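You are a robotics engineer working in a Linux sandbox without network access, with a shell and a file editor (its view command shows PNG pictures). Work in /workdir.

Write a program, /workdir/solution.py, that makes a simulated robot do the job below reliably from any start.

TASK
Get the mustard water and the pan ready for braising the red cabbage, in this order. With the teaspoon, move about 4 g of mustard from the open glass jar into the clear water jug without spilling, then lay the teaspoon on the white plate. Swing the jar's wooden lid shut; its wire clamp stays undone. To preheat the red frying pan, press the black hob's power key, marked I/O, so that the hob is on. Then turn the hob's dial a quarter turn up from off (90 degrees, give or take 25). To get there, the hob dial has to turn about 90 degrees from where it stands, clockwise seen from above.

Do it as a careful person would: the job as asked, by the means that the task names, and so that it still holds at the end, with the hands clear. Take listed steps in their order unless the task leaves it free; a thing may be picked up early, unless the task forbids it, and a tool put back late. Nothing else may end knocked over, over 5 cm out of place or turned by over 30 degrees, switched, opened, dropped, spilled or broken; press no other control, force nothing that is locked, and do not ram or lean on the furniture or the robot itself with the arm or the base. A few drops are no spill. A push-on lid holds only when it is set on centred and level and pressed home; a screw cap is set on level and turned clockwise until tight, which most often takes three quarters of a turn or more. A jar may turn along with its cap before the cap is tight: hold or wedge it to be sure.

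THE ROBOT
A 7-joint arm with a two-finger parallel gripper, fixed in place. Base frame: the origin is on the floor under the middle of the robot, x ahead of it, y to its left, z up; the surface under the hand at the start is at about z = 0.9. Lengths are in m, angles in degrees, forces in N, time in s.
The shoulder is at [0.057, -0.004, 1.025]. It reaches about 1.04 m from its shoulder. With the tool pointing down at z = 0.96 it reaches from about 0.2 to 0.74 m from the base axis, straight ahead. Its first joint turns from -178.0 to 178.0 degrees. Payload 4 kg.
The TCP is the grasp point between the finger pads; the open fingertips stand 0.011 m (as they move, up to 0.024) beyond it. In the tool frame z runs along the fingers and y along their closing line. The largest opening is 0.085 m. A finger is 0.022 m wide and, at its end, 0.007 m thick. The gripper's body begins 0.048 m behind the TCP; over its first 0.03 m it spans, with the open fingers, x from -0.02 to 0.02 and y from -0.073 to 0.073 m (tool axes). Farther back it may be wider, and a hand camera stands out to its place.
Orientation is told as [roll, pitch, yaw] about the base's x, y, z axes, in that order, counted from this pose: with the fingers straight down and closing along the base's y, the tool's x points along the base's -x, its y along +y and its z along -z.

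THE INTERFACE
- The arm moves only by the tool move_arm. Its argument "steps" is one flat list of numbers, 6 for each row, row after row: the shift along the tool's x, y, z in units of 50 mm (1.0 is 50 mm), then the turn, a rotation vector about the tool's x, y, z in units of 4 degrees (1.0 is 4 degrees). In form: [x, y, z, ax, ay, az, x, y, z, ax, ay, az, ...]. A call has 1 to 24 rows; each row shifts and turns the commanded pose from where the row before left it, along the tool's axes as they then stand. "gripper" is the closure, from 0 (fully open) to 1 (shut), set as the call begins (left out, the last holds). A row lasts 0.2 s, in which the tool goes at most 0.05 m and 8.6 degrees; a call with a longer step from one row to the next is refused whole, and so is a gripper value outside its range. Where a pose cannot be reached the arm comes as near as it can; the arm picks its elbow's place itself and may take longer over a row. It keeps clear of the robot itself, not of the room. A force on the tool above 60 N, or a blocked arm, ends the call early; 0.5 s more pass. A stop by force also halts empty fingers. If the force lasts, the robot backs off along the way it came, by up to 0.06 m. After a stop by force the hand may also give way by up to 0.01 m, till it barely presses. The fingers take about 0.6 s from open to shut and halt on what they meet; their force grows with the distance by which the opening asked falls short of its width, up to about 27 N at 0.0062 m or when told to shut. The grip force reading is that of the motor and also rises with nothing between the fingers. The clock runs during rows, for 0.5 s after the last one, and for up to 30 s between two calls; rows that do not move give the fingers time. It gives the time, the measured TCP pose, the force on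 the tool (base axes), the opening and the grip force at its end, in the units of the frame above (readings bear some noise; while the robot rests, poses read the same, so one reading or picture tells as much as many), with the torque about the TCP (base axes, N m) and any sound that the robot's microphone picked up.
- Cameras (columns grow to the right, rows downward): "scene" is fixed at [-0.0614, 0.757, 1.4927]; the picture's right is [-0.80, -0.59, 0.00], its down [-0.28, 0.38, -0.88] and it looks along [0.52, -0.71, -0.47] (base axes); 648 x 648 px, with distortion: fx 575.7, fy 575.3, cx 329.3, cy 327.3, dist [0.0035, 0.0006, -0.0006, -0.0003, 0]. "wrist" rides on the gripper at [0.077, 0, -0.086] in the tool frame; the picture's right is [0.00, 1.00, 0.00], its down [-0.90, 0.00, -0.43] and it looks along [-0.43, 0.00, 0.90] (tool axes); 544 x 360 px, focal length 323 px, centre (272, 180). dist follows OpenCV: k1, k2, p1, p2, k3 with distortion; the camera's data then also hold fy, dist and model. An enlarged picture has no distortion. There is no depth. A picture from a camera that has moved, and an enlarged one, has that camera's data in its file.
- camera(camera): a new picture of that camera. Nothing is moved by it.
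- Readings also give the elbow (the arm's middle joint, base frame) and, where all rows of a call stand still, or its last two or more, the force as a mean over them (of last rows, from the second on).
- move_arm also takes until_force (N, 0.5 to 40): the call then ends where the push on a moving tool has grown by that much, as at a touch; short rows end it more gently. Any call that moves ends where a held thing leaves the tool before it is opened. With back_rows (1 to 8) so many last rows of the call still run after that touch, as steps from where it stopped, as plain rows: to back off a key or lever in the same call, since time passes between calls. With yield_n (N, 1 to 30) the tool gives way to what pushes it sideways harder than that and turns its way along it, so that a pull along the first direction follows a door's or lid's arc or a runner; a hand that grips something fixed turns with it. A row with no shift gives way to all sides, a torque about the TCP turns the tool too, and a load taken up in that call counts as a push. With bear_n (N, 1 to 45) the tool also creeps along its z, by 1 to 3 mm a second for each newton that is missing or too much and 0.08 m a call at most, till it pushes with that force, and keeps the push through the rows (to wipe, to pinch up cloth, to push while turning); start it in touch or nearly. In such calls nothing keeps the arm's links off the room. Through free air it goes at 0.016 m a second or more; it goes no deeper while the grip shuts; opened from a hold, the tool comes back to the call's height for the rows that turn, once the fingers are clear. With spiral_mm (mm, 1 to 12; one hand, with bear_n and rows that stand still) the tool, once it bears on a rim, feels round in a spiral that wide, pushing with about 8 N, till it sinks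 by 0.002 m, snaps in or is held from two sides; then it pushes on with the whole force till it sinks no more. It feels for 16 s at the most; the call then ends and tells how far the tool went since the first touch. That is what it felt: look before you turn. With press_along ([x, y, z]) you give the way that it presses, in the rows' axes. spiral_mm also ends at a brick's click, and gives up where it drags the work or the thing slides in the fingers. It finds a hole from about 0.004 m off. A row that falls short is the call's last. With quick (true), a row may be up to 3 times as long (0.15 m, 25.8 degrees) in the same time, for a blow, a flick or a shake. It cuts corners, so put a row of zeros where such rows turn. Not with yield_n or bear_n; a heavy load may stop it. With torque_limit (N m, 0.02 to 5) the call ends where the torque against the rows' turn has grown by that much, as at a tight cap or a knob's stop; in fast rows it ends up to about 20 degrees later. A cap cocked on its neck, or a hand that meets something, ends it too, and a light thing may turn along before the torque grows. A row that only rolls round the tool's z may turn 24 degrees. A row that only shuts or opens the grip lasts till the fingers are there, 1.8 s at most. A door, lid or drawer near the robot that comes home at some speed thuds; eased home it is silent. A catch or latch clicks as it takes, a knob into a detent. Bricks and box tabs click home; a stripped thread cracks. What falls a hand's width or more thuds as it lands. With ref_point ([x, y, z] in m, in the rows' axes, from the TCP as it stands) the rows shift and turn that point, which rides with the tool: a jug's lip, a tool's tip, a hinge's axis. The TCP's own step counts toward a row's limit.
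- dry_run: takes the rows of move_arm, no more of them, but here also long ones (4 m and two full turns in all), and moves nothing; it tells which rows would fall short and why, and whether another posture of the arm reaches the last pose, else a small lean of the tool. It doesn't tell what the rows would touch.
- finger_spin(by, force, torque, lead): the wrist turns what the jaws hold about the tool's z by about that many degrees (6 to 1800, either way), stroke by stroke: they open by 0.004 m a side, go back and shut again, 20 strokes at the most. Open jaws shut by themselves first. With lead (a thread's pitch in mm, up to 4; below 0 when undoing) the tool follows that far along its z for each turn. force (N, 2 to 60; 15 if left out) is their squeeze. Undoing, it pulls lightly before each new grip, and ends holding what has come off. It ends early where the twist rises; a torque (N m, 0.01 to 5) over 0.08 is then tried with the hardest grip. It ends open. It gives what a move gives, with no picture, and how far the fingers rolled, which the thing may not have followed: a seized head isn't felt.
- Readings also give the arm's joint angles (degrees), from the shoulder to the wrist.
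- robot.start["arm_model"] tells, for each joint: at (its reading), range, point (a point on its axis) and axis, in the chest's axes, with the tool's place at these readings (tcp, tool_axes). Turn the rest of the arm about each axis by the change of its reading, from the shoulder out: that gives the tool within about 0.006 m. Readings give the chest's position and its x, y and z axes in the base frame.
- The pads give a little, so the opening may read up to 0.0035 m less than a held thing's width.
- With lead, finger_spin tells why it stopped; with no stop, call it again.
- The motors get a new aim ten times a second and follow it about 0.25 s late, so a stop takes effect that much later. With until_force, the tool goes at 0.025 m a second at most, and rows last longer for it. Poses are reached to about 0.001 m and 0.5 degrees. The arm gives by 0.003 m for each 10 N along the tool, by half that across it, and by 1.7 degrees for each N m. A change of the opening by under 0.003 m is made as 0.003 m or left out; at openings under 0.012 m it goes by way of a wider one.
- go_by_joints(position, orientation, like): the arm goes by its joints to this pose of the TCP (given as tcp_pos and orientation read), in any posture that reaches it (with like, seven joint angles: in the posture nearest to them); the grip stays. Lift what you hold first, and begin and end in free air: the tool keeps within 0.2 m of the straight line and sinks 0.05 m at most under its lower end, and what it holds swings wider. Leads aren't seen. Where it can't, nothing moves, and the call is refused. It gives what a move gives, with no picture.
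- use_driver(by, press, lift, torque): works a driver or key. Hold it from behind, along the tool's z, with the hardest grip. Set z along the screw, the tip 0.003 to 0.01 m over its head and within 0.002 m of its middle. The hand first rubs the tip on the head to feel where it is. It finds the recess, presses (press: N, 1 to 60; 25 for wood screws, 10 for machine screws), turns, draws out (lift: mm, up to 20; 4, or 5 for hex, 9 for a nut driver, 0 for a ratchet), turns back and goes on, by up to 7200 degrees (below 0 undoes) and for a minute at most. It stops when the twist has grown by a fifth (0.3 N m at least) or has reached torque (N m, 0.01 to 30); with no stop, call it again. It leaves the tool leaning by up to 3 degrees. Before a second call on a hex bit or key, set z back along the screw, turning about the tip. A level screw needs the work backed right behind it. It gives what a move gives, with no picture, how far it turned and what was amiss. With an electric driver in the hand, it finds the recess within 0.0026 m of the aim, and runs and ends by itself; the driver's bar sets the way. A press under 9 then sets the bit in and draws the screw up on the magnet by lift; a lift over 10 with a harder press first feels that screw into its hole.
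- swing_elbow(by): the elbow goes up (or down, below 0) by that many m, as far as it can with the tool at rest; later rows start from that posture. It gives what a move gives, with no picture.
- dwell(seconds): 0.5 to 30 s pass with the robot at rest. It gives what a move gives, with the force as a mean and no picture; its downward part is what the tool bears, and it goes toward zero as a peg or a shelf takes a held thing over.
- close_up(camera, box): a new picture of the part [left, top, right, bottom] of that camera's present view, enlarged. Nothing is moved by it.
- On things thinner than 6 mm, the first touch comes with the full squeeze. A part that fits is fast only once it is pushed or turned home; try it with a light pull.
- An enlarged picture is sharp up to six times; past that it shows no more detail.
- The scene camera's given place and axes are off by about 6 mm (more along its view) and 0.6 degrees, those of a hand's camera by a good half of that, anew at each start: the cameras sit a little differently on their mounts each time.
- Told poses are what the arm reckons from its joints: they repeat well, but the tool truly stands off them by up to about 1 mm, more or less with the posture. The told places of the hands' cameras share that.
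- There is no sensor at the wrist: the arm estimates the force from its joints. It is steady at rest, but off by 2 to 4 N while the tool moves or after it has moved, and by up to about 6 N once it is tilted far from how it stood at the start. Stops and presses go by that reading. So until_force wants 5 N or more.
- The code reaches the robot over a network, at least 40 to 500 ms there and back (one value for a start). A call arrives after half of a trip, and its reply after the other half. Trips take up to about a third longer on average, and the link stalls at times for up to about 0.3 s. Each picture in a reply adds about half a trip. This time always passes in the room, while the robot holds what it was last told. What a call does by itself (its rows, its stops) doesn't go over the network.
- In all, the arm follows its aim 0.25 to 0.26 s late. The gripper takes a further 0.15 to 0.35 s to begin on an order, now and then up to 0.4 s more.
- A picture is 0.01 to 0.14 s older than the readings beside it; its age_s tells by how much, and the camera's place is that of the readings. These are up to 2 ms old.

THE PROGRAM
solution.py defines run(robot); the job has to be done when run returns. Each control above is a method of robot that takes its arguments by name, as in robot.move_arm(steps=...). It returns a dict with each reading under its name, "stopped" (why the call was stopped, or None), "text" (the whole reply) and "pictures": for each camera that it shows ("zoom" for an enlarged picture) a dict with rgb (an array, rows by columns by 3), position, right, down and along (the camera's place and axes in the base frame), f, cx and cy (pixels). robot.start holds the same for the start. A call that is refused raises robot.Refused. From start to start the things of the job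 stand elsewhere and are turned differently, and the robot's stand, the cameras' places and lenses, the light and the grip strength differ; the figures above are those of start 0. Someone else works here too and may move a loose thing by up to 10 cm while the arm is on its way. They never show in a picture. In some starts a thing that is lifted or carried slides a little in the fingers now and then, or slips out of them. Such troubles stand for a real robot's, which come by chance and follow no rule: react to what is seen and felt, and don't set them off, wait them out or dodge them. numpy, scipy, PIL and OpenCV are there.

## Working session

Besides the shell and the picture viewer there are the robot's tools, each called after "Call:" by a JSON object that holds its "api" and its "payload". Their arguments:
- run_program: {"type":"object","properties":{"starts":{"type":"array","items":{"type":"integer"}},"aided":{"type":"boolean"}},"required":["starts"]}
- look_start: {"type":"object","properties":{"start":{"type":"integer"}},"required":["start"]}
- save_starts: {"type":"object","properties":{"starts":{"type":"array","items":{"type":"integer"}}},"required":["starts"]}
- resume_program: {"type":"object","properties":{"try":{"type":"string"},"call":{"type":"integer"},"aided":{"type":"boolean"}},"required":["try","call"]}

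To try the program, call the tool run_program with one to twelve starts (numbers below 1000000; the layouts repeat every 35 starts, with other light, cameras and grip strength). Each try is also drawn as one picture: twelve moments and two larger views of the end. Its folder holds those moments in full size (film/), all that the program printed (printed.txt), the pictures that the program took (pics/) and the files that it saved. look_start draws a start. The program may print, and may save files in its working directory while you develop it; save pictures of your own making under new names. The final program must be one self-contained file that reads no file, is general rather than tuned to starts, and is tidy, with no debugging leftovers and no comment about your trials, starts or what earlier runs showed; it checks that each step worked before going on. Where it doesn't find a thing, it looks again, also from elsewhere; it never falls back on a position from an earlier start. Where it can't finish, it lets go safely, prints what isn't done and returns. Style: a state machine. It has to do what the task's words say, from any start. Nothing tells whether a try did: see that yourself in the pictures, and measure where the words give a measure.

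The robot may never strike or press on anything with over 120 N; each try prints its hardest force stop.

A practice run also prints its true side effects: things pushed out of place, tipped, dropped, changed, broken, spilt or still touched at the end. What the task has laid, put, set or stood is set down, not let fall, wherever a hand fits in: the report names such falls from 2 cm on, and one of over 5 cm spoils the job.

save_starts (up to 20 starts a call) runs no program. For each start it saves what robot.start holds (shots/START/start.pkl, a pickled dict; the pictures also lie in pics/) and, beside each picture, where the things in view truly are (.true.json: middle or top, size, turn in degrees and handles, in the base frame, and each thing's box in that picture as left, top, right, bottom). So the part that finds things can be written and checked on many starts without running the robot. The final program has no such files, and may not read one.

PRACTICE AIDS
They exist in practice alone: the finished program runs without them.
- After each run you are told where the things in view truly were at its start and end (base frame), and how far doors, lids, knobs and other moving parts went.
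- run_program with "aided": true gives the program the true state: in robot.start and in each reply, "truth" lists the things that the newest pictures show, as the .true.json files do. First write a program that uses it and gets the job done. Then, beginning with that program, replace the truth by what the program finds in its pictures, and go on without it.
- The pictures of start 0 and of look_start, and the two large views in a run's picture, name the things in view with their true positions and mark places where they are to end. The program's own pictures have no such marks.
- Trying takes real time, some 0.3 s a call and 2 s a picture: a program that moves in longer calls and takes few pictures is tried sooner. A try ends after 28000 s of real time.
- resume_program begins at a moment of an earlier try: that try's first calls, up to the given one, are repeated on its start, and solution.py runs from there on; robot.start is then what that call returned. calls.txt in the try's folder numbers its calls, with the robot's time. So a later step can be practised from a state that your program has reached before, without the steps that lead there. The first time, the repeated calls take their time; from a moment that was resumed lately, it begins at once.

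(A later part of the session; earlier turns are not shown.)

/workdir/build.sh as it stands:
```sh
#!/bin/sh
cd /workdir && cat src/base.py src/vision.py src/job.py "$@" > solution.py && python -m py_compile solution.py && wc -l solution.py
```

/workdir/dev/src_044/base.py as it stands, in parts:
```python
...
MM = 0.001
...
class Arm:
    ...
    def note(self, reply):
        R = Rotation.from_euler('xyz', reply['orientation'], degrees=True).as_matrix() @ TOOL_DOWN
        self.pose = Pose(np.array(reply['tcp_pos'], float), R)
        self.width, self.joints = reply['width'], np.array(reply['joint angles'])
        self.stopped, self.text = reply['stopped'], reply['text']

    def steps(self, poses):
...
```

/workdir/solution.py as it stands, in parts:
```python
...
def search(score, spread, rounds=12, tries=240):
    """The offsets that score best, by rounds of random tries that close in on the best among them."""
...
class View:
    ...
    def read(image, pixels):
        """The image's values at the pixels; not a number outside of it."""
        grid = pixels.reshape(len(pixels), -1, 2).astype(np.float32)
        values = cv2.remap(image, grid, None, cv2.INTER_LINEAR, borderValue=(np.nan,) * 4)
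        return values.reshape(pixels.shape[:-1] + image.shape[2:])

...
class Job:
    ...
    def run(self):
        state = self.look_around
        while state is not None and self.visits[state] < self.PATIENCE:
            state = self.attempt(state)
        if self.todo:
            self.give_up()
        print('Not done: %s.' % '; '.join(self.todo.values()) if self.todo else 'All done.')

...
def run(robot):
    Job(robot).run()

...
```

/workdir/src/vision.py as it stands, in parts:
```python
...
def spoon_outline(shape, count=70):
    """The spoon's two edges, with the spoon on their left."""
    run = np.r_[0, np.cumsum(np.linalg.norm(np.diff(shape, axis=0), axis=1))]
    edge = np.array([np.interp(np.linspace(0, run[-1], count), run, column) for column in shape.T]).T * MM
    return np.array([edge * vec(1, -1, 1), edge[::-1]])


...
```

```bash
cd /workdir; python dev/summ.py 045 | grep -v REFUSED | cut -c1-200
```

```text
045_start712 LTUTRSCPYyJjhKhDh 3.8 0.0 d-8 d90 corner -64..-61 joints 4
    s:panel 0.81/1 s:jar 0.66/2 s:jug 0.48/4 s:plate 0.67/2 s:spoon 0.30/871 f:jug 0.72/4 f:jar 0.45/1 open 0.73/1 f:spoon 0.00/872 f:held 0.55/2 f:shut 0.65/1 f:panel 0.65/1
045_start735 LTUTRSCPYyJjhKhDh 4.3 0.0 d-6 d90 corner -63..-60 joints 8
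    s:panel 0.80/1 s:jar 0.72/3 s:jug 0.53/1 s:plate 0.66/1 s:spoon 0.48/4 f:jug 0.81/2 f:jar 0.44/1 open 0.67/1 f:spoon 0.45/1 f:held 0.54/2 f:shut 0.60/1 f:panel 0.62/1
045_start749 LTUTRSSSCPYyJjhKhDh 3.2 4.5 4.2 0.0 d-6 d90 corner -63..-56 joints 6
    s:panel 0.77/2 s:jar 0.69/3 s:jug 0.53/2 s:plate 0.67/2 s:spoon 0.50/8 f:jug 0.75/1 f:jar 0.40/1 open 0.64/1 f:spoon 0.44/0 f:held 0.44/3 f:shut 0.63/2 f:panel 0.62/1
045_start750 LTU!TUT!TRSCPYyJjhKhDh 4.1 0.0 d-6 d90 corner -64..-63 joints 4
    s:panel 0.75/1 s:jar 0.73/3 s:jug 0.55/1 s:plate 0.77/2 s:spoon 0.47/5 f:jug 0.75/2 f:jar 0.38/2 open 0.65/1 f:spoon 0.39/1 f:held 0.51/2 f:shut 0.63/2 f:panel 0.63/1
      TROUBLE turn_spoon Trouble('the arm did not get there: stopped in row 15: the held thing left the tool; the commanded pose is now the measur
      TROUBLE take_spoon Trouble('the arm did not get there: stopped in row 4: the held thing left the tool; the commanded pose is now the measure
045_start751 LTUTRSCPYyJjhKhDh 3.8 0.0 d-4 d90 corner -63..-62 joints 7
    s:panel 0.80/3 s:jar 0.71/3 s:jug 0.65/2 s:plate 0.71/2 s:spoon 0.51/4 f:jug 0.70/2 f:jar 0.47/2 open 0.66/1 f:spoon 0.39/1 f:held 0.54/2 f:shut 0.59/3 f:panel 0.60/2
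045_start753 LTUTRSCPYyJjhKhDh 3.9 0.0 d-8 d88 corner -64..-63 joints 4
    s:panel 0.80/3 s:jar 0.69/3 s:jug 0.57/1 s:plate 0.71/3 s:spoon 0.53/2 f:jug 0.72/2 f:jar 0.43/2 open 0.69/1 f:spoon 0.48/2 f:held 0.50/3 f:shut 0.74/2 f:panel 0.63/2
045_start754 LTUTR!TUT!TRSCPYyJjhKhDh 4.2 0.0 d-6 d90 corner -64..-57 joints 5
    s:panel 0.81/1 s:jar 0.68/3 s:jug 0.54/2 s:plate 0.67/3 s:spoon 0.50/6 f:jug 0.65/1 f:jar 0.42/1 open 0.69/0 f:spoon 0.45/2 f:held 0.53/3 f:shut 0.63/1 f:panel 0.57/1
      TROUBLE reach_jar Trouble('the arm did not get there: stopped in row 5: the held thing left the tool; the commanded pose is now the measured
      TROUBLE take_spoon Trouble('the arm did not get there: stopped in row 4: the held thing left the tool; the commanded pose is now the measure
045_start757 LTUTRSCPYyJjhKhDh 4.0 0.0 d-6 d88 corner -64..-63 joints 4
    s:panel 0.79/1 s:jar 0.77/3 s:jug 0.74/0 s:plate 0.70/2 s:spoon 0.35/8 f:jug 0.74/0 f:jar 0.38/1 open 0.67/1 f:spoon 0.39/3 f:held 0.55/2 f:shut 0.59/2 f:panel 0.62/0
045_start759 LTRSSCPYyJjhKhDh 5.1 3.8 0.0 d-8 d90 corner -65..-63 joints 4
    s:panel 0.80/1 s:jar 0.76/3 s:jug 0.62/2 s:plate 0.78/2 s:spoon 0.49/3 f:jug 0.80/1 f:jar 0.37/1 open 0.66/0 f:spoon 0.43/0 f:held 0.49/2 f:shut 0.61/2 f:panel 0.62/0
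045_start760 LTUTRSCPYyJjhKhDh 4.1 0.0 d-6 d90 corner -64..-63 joints 4
    s:panel 0.79/2 s:jar 0.67/3 s:jug 0.46/1 s:plate 0.73/4 s:spoon 0.50/4 f:jug 0.73/2 f:jar 0.44/1 open 0.63/1 f:spoon 0.46/1 f:held 0.51/2 f:shut 0.56/1 f:panel 0.62/1
045_start762 LTU!TUTRSCPYyJjhKhDh 3.7 0.0 d-8 d90 corner -64..-63 joints 4
    s:panel 0.76/2 s:jar 0.68/5 s:jug 0.51/2 s:plate 0.70/4 s:spoon 0.53/4 f:jug 0.67/2 f:jar 0.47/2 open 0.63/1 f:spoon 0.41/1 f:held 0.54/3 f:shut 0.72/1 f:panel 0.60/1
      TROUBLE turn_spoon Trouble('the teaspoon is not where it was')
045_start764 LTUTRSCPYyJjhKhDh 4.2 0.0 d-6 d90 corner -63..-62 joints 4
    s:panel 0.79/1 s:jar 0.75/2 s:jug 0.49/2 s:plate 0.68/3 s:spoon 0.52/4 f:jug 0.93/0 f:jar 0.40/1 open 0.67/0 f:spoon 0.44/1 f:held 0.57/2 f:shut 0.62/1 f:panel 0.61/0
```

```bash
cd /workdir && ./build.sh && awk 'length>120{print FILENAME": "FNR}' solution.py; python - <<'E'
import ast,re,collections
src=open('/workdir/solution.py').read(); t=ast.parse(src)
defs=set()
for n in ast.walk(t):
    if isinstance(n,(ast.FunctionDef,ast.ClassDef)): defs.add(n.name)
    if isinstance(n,(ast.Import,ast.ImportFrom)): defs|={a.asname or a.name for a in n.names}
for n in t.body:
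    if isinstance(n,ast.Assign): defs|={x.id for tt in n.targets for x in ast.walk(tt) if isinstance(x,ast.Name)}
uses=collections.Counter([n.id for n in ast.walk(t) if isinstance(n,ast.Name) and isinstance(n.ctx,ast.Load)]+[n.attr for n in ast.walk(t) if isinstance(n,ast.Attribute) and isinstance(n.ctx,ast.Load)])
print('unused',[d for d in defs if not uses[d] and not d.startswith('__')])
print('attrs stored, never read',{n.attr for n in ast.walk(t) if isinstance(n,ast.Attribute) and isinstance(n.ctx,ast.Store)}-set(uses))
for f in ast.walk(t):
    if isinstance(f,ast.FunctionDef):
        st={n.id for n in ast.walk(f) if isinstance(n,ast.Name) and isinstance(n.ctx,ast.Store)}|{a.arg for a in f.args.args}
        ld={n.id for n in ast.walk(f) if isinstance(n,ast.Name) and isinstance(n.ctx,ast.Load)}
        if st-ld-{'_','self'}: print(f.name,st-ld-{'_','self'})
# duplicate top-level names, and locals that shadow top-level functions
top=[n.name for n in t.body if isinstance(n,(ast.FunctionDef,ast.ClassDef))]
print('dups',[k for k,v in collections.Counter(top).items() if v>1])
for f in ast.walk(t):
    if isinstance(f,ast.FunctionDef):
        st={n.id for n in ast.walk(f) if isinstance(n,ast.Name) and isinstance(n.ctx,ast.Store)}|{a.arg for a in f.args.args}
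        if st&set(top): print('shadow',f.name,st&set(top))
print([l for l in src.split('\n') if re.search(r'open\(|pickle|truth|imwrite|start \d|trial|debug|TODO',l)])
E
```

```text
1569 solution.py
unused []
attrs stored, never read {'text'}
dups []
shadow spoon_outline {'run'}
[]
```

```bash
cd /workdir && python - <<'E'
p='src/base.py'; s=open(p).read()
s=s.replace("""        self.width, self.joints = reply['width'], np.array(reply['joint angles'])
        self.stopped, self.text = reply['stopped'], reply['text']
""","""        self.width, self.joints, self.stopped = reply['width'], np.array(reply['joint angles']), reply['stopped']
""")
open(p,'w').write(s)
p='src/vision.py'; s=open(p).read()
s=s.replace("""    run = np.r_[0, np.cumsum(np.linalg.norm(np.diff(shape, axis=0), axis=1))]
    edge = np.array([np.interp(np.linspace(0, run[-1], count), run, column) for column in shape.T]).T * MM
""","""    along = np.r_[0, np.cumsum(np.linalg.norm(np.diff(shape, axis=0), axis=1))]
    edge = np.array([np.interp(np.linspace(0, along[-1], count), along, column) for column in shape.T]).T * MM
""")
open(p,'w').write(s)
E
./build.sh && awk 'length>120' solution.py; grep -c "hook\|pickle" solution.py; md5sum solution.py
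```

```text
1568 solution.py
0
94477370ced0b6828b6d6e52e470b8e7  solution.py
```

Call:
{"api": "run_program", "payload": {"starts": [30,31,32,33,34]}}

```text
start 30: the program ran to its end; ended at 219 s after 109 calls; force stops 0; side effects: none; picture: runs/046_start30/film.png
truly, at the start (base frame, m): teaspoon middle [0.313, 0.427, 0.907], turned 139.0 degrees; clip-top mustard jar middle [0.7, 0.251, 0.957], turned -76.0 degrees; water jug middle [0.428, -0.041, 0.972], turned -93.0 degrees; side plate middle [0.409, -0.353, 0.91], turned -41.0 degrees; wooden jar lid middle [0.72, 0.172, 1.022], turned to 125.0 degrees (shut 0.0, open 125.0); hob power key middle [0.637, -0.245, 0.952], slid to -0.0 (shut 0.0, open 0.002); hob dial middle [0.637, -0.435, 0.965], turned to 0.0 degrees (shut 0.0, open 235.0)
truly, at the end (base frame, m): teaspoon middle [0.408, -0.355, 0.913], turned 30.0 degrees; clip-top mustard jar middle [0.7, 0.25, 0.957], turned -76.0 degrees; water jug middle [0.428, -0.041, 0.972], turned -93.0 degrees; side plate middle [0.409, -0.353, 0.91], turned -41.0 degrees; wooden jar lid middle [0.7, 0.249, 1.021], turned to -0.0 degrees (shut 0.0, open 125.0); hob power key middle [0.637, -0.245, 0.952], slid to -0.0 (shut 0.0, open 0.002); hob dial middle [0.637, -0.435, 0.965], turned to 90.5 degrees (shut 0.0, open 235.0); red frying pan middle [0.796, -0.439, 0.995], turned -108.0 degrees; glass hob middle [0.785, -0.35, 0.926], turned -90.0 degrees; silicone turner middle [0.697, -0.115, 0.908], turned 180.0 degrees; red cabbage shred middle [0.963, -0.109, 0.954], turned -123.0 degrees
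truly, parts that move: wooden jar lid turns from 0 (shut) to 125 (open) degrees: 125 at the start, -0 to 125 on the way, -0 at the end; hob power key slides from 0 (shut) to 2 (open) mm: -0 at the start, -0 to 0.9 on the way, -0 at the end; hob dial turns from 0 (shut) to 235 (open) degrees: 0 at the start, 0 to 90.5 on the way, 90.5 at the end; wire clamp lever turns from 0 (shut) to 155 (open) degrees: 155 at the start, 153.5 to 155 on the way, 153.5 at the end; wire clamp loop turns from 0 (shut) to 235 (open) degrees: 235 at the start, 235 to 235 on the way, 235 at the end; wire clamp bow slides from 0 (shut) to 9 (open) mm: -0 at the start, -0 to -0 on the way, -0 at the end
All done.

start 31: the program ran to its end; ended at 206 s after 108 calls; force stops 0; side effects: none; picture: runs/046_start31/film.png
truly, at the start (base frame, m): teaspoon middle [0.353, 0.411, 0.907], turned 3.0 degrees; clip-top mustard jar middle [0.65, 0.351, 0.957], turned -76.0 degrees; water jug middle [0.335, 0.114, 0.972], turned -44.0 degrees; side plate middle [0.346, -0.266, 0.91], turned -166.0 degrees; wooden jar lid middle [0.67, 0.272, 1.022], turned to 125.0 degrees (shut 0.0, open 125.0); hob power key middle [0.587, -0.145, 0.952], slid to -0.0 (shut 0.0, open 0.002); hob dial middle [0.587, -0.335, 0.965], turned to 0.0 degrees (shut 0.0, open 235.0); heap of mustard middle [0.595, 0.294, 0.927]
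truly, at the end (base frame, m): teaspoon middle [0.347, -0.264, 0.913], turned 51.0 degrees; clip-top mustard jar middle [0.65, 0.351, 0.957], turned -75.0 degrees; water jug middle [0.335, 0.114, 0.972], turned -44.0 degrees; side plate middle [0.346, -0.266, 0.91], turned -166.0 degrees; wooden jar lid middle [0.65, 0.35, 1.022], turned to -0.0 degrees (shut 0.0, open 125.0); hob power key middle [0.587, -0.145, 0.952], slid to -0.0 (shut 0.0, open 0.002); hob dial middle [0.587, -0.335, 0.965], turned to 89.5 degrees (shut 0.0, open 235.0); red frying pan middle [0.746, -0.339, 0.995], turned -108.0 degrees; glass hob middle [0.735, -0.25, 0.926], turned -90.0 degrees; silicone turner middle [0.647, -0.015, 0.908], turned 180.0 degrees
truly, parts that move: wooden jar lid turns from 0 (shut) to 125 (open) degrees: 125 at the start, -0 to 125 on the way, -0 at the end; hob power key slides from 0 (shut) to 2 (open) mm: -0 at the start, -0 to 0.8 on the way, -0 at the end; hob dial turns from 0 (shut) to 235 (open) degrees: 0 at the start, 0 to 89.6 on the way, 89.5 at the end; wire clamp lever turns from 0 (shut) to 155 (open) degrees: 155 at the start, 153.5 to 155 on the way, 153.5 at the end; wire clamp bow slides from 0 (shut) to 9 (open) mm: -0 at the start, -0 to -0 on the way, -0 at the end; wire clamp loop turns from 0 (shut) to 235 (open) degrees: 235 at the start, 235 to 235 on the way, 235 at the end
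All done.

start 32: the program ran to its end; ended at 309 s after 157 calls; force stops 0; side effects: none; picture: runs/046_start32/film.png
truly, at the start (base frame, m): teaspoon middle [0.262, 0.224, 0.907], turned -119.0 degrees; clip-top mustard jar middle [0.65, 0.401, 0.957], turned -76.0 degrees; water jug middle [0.393, 0.165, 0.972], turned -90.0 degrees; side plate middle [0.394, -0.153, 0.91], turned 110.0 degrees; wooden jar lid middle [0.67, 0.322, 1.022], turned to 125.0 degrees (shut 0.0, open 125.0); hob power key middle [0.587, -0.095, 0.952], slid to -0.0 (shut 0.0, open 0.002); hob dial middle [0.587, -0.285, 0.965], turned to 0.0 degrees (shut 0.0, open 235.0)
truly, at the end (base frame, m): teaspoon middle [0.396, -0.153, 0.913], turned -130.0 degrees; clip-top mustard jar middle [0.65, 0.401, 0.957], turned -76.0 degrees; water jug middle [0.392, 0.165, 0.972], turned -90.0 degrees; side plate middle [0.394, -0.153, 0.91], turned 109.0 degrees; wooden jar lid middle [0.65, 0.4, 1.022], turned to -0.0 degrees (shut 0.0, open 125.0); hob power key middle [0.587, -0.095, 0.952], slid to -0.0 (shut 0.0, open 0.002); hob dial middle [0.587, -0.285, 0.965], turned to 90.7 degrees (shut 0.0, open 235.0); red frying pan middle [0.746, -0.289, 0.995], turned -108.0 degrees; glass hob middle [0.735, -0.2, 0.926], turned -90.0 degrees; silicone turner middle [0.647, 0.035, 0.908], turned -180.0 degrees; linen drawer middle [0.406, -0.277, 0.768], slid to 0.0 (shut 0.0, open 0.34); red cabbage shred middle [0.913, 0.041, 0.954], turned -123.0 degrees
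truly, parts that move: wooden jar lid turns from 0 (shut) to 125 (open) degrees: 125 at the start, -0 to 125 on the way, -0 at the end; hob power key slides from 0 (shut) to 2 (open) mm: -0 at the start, -0 to 1 on the way, -0 at the end; hob dial turns from 0 (shut) to 235 (open) degrees: 0 at the start, 0 to 90.7 on the way, 90.7 at the end; wire clamp lever turns from 0 (shut) to 155 (open) degrees: 155 at the start, 153.7 to 155 on the way, 153.7 at the end; wire clamp loop turns from 0 (shut) to 235 (open) degrees: 235 at the start, 235 to 235 on the way, 235 at the end; wire clamp bow slides from 0 (shut) to 9 (open) mm: -0 at the start, -0 to -0 on the way, -0 at the end; utensil drawer slides from 0 (shut) to 340 (open) mm: 0 at the start, 0 to 0 on the way, 0 at the end; linen drawer slides from 0 (shut) to 340 (open) mm: 0 at the start, 0 to 0 on the way, 0 at the end
turn_spoon: the teaspoon is not where it was
All done.

start 33: the program ran to its end; ended at 254 s after 131 calls; force stops 0; side effects: none; picture: runs/046_start33/film.png
truly, at the start (base frame, m): teaspoon middle [0.382, 0.433, 0.907], turned 165.0 degrees; clip-top mustard jar middle [0.65, 0.351, 0.957], turned -76.0 degrees; water jug middle [0.354, 0.093, 0.972], turned -24.0 degrees; side plate middle [0.326, -0.164, 0.91], turned -179.0 degrees; wooden jar lid middle [0.67, 0.272, 1.022], turned to 125.0 degrees (shut 0.0, open 125.0); hob power key middle [0.587, -0.145, 0.952], slid to -0.0 (shut 0.0, open 0.002); hob dial middle [0.587, -0.335, 0.965], turned to 0.0 degrees (shut 0.0, open 235.0); silicone turner middle [0.647, -0.015, 0.908], turned -180.0 degrees
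truly, at the end (base frame, m): teaspoon middle [0.326, -0.164, 0.913], turned 70.0 degrees; clip-top mustard jar middle [0.65, 0.351, 0.957], turned -75.0 degrees; water jug middle [0.354, 0.093, 0.972], turned -24.0 degrees; side plate middle [0.326, -0.164, 0.91], turned -179.0 degrees; wooden jar lid middle [0.65, 0.35, 1.021], turned to -0.0 degrees (shut 0.0, open 125.0); hob power key middle [0.587, -0.145, 0.952], slid to -0.0 (shut 0.0, open 0.002); hob dial middle [0.587, -0.335, 0.965], turned to 89.8 degrees (shut 0.0, open 235.0); red frying pan middle [0.746, -0.339, 0.995], turned -108.0 degrees; glass hob middle [0.735, -0.25, 0.926], turned -90.0 degrees; silicone turner middle [0.647, -0.015, 0.908], turned -180.0 degrees; red cabbage shred middle [0.913, -0.009, 0.954], turned -123.0 degrees
truly, parts that move: wooden jar lid turns from 0 (shut) to 125 (open) degrees: 125 at the start, -0 to 125 on the way, -0 at the end; hob power key slides from 0 (shut) to 2 (open) mm: -0 at the start, -0 to 1 on the way, -0 at the end; hob dial turns from 0 (shut) to 235 (open) degrees: 0 at the start, 0 to 89.8 on the way, 89.8 at the end; wire clamp lever turns from 0 (shut) to 155 (open) degrees: 155 at the start, 151.4 to 155 on the way, 151.4 at the end; wire clamp bow slides from 0 (shut) to 9 (open) mm: -0 at the start, -0 to -0 on the way, -0 at the end; wire clamp loop turns from 0 (shut) to 235 (open) degrees: 235 at the start, 235 to 235 on the way, 235 at the end
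All done.

start 34: the program ran to its end; ended at 267 s after 129 calls; force stops 0; side effects: none; picture: runs/046_start34/film.png
truly, at the start (base frame, m): teaspoon middle [0.274, 0.439, 0.907], turned 84.0 degrees; clip-top mustard jar middle [0.7, 0.401, 0.957], turned -76.0 degrees; water jug middle [0.365, 0.157, 0.972], turned -155.0 degrees; side plate middle [0.437, -0.216, 0.91], turned -31.0 degrees; wooden jar lid middle [0.72, 0.322, 1.022], turned to 125.0 degrees (shut 0.0, open 125.0); hob power key middle [0.637, -0.095, 0.952], slid to -0.0 (shut 0.0, open 0.002); hob dial middle [0.637, -0.285, 0.965], turned to 0.0 degrees (shut 0.0, open 235.0); silicone turner middle [0.697, 0.035, 0.908], turned -180.0 degrees
truly, at the end (base frame, m): teaspoon middle [0.438, -0.215, 0.913], turned 71.0 degrees; clip-top mustard jar middle [0.7, 0.4, 0.957], turned -76.0 degrees; water jug middle [0.365, 0.157, 0.972], turned -155.0 degrees; side plate middle [0.437, -0.216, 0.91], turned -31.0 degrees; wooden jar lid middle [0.7, 0.4, 1.021], turned to -0.0 degrees (shut 0.0, open 125.0); hob power key middle [0.637, -0.095, 0.952], slid to -0.0 (shut 0.0, open 0.002); hob dial middle [0.637, -0.285, 0.965], turned to 89.8 degrees (shut 0.0, open 235.0); red frying pan middle [0.796, -0.289, 0.995], turned -108.0 degrees; glass hob middle [0.785, -0.2, 0.926], turned -90.0 degrees; silicone turner middle [0.697, 0.035, 0.908], turned -180.0 degrees
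truly, parts that move: wooden jar lid turns from 0 (shut) to 125 (open) degrees: 125 at the start, -0 to 125 on the way, -0 at the end; hob power key slides from 0 (shut) to 2 (open) mm: -0 at the start, -0 to 0.8 on the way, -0 at the end; hob dial turns from 0 (shut) to 235 (open) degrees: 0 at the start, 0 to 89.9 on the way, 89.8 at the end; wire clamp lever turns from 0 (shut) to 155 (open) degrees: 155 at the start, 153.5 to 155 on the way, 153.5 at the end; wire clamp loop turns from 0 (shut) to 235 (open) degrees: 235 at the start, 235 to 235 on the way, 235 at the end; wire clamp bow slides from 0 (shut) to 9 (open) mm: -0 at the start, -0 to -0 on the way, -0 at the end
All done.
```

```bash
cd /workdir && python -c "
import random; random.seed(); r=random.sample(range(1000,999999),12); print(r,[x%35 for x in r])"; ls runs/046_start32 runs/046_start32/film; ls runs/046_start32/pics | grep png | tr '\n' ' '; cat runs/046_start32/calls.txt | cut -c1-110 | tail -20
```

```text
[497723, 486927, 448997, 885311, 516512, 783102, 422792, 194238, 913469, 174007, 196401, 490285] [23, 7, 17, 21, 17, 12, 27, 23, 4, 22, 16, 5]
runs/046_start32:
calls.txt
film
film.png
pics
printed.txt
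solution.py

runs/046_start32/film:
00_0s.png
01_23s.png
02_50s.png
03_70s.png
04_94s.png
05_119s.png
06_135s.png
07_163s.png
08_199s.png
09_238s.png
10_268s.png
11_309s.png
000_scene.png 000_wrist.png 005_wrist.png 007_wrist.png 011_wrist.png 013_wrist.png 016_wrist.png 018_wrist.png 021_wrist.png 023_wrist.png 024_zoom.png 029_wrist.png 031_zoom.png 034_zoom.png 040_wrist.png 041_zoom.png 044_zoom.png 065_wrist.png 066_zoom.png 070_zoom.png 079_wrist.png 080_zoom.png 084_zoom.png 091_zoom.png 095_zoom.png 096_zoom.png 098_zoom.png 099_zoom.png 106_zoom.png 110_zoom.png 111_wrist.png 114_zoom.png 123_zoom.png 124_wrist.png 126_zoom.png 127_wrist.png 139_wrist.png 140_zoom.png 142_wrist.png 143_zoom.png 148_zoom.png 156_zoom.png 160_wrist.png 161_zoom.png 163_wrist.png 170_wrist.png 171_zoom.png 172_zoom.png 174_wrist.png 184_wrist.png 185_zoom.png 186_zoom.png 137 282.2 s move_arm
138 283.2 s move_arm
139 284.6 s move_arm
140 286.6 s move_arm
141 286.6 s camera
142 287.8 s close_up
143 287.9 s close_up
144 290.8 s move_arm
145 290.9 s camera
146 292.2 s move_arm
147 293.8 s move_arm
148 295.8 s move_arm
149 299.6 s move_arm
150 302.2 s move_arm
151 303.6 s move_arm
152 305.0 s move_arm
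153 307.8 s move_arm
154 307.9 s camera
155 309.1 s close_up
156 309.2 s close_up
```

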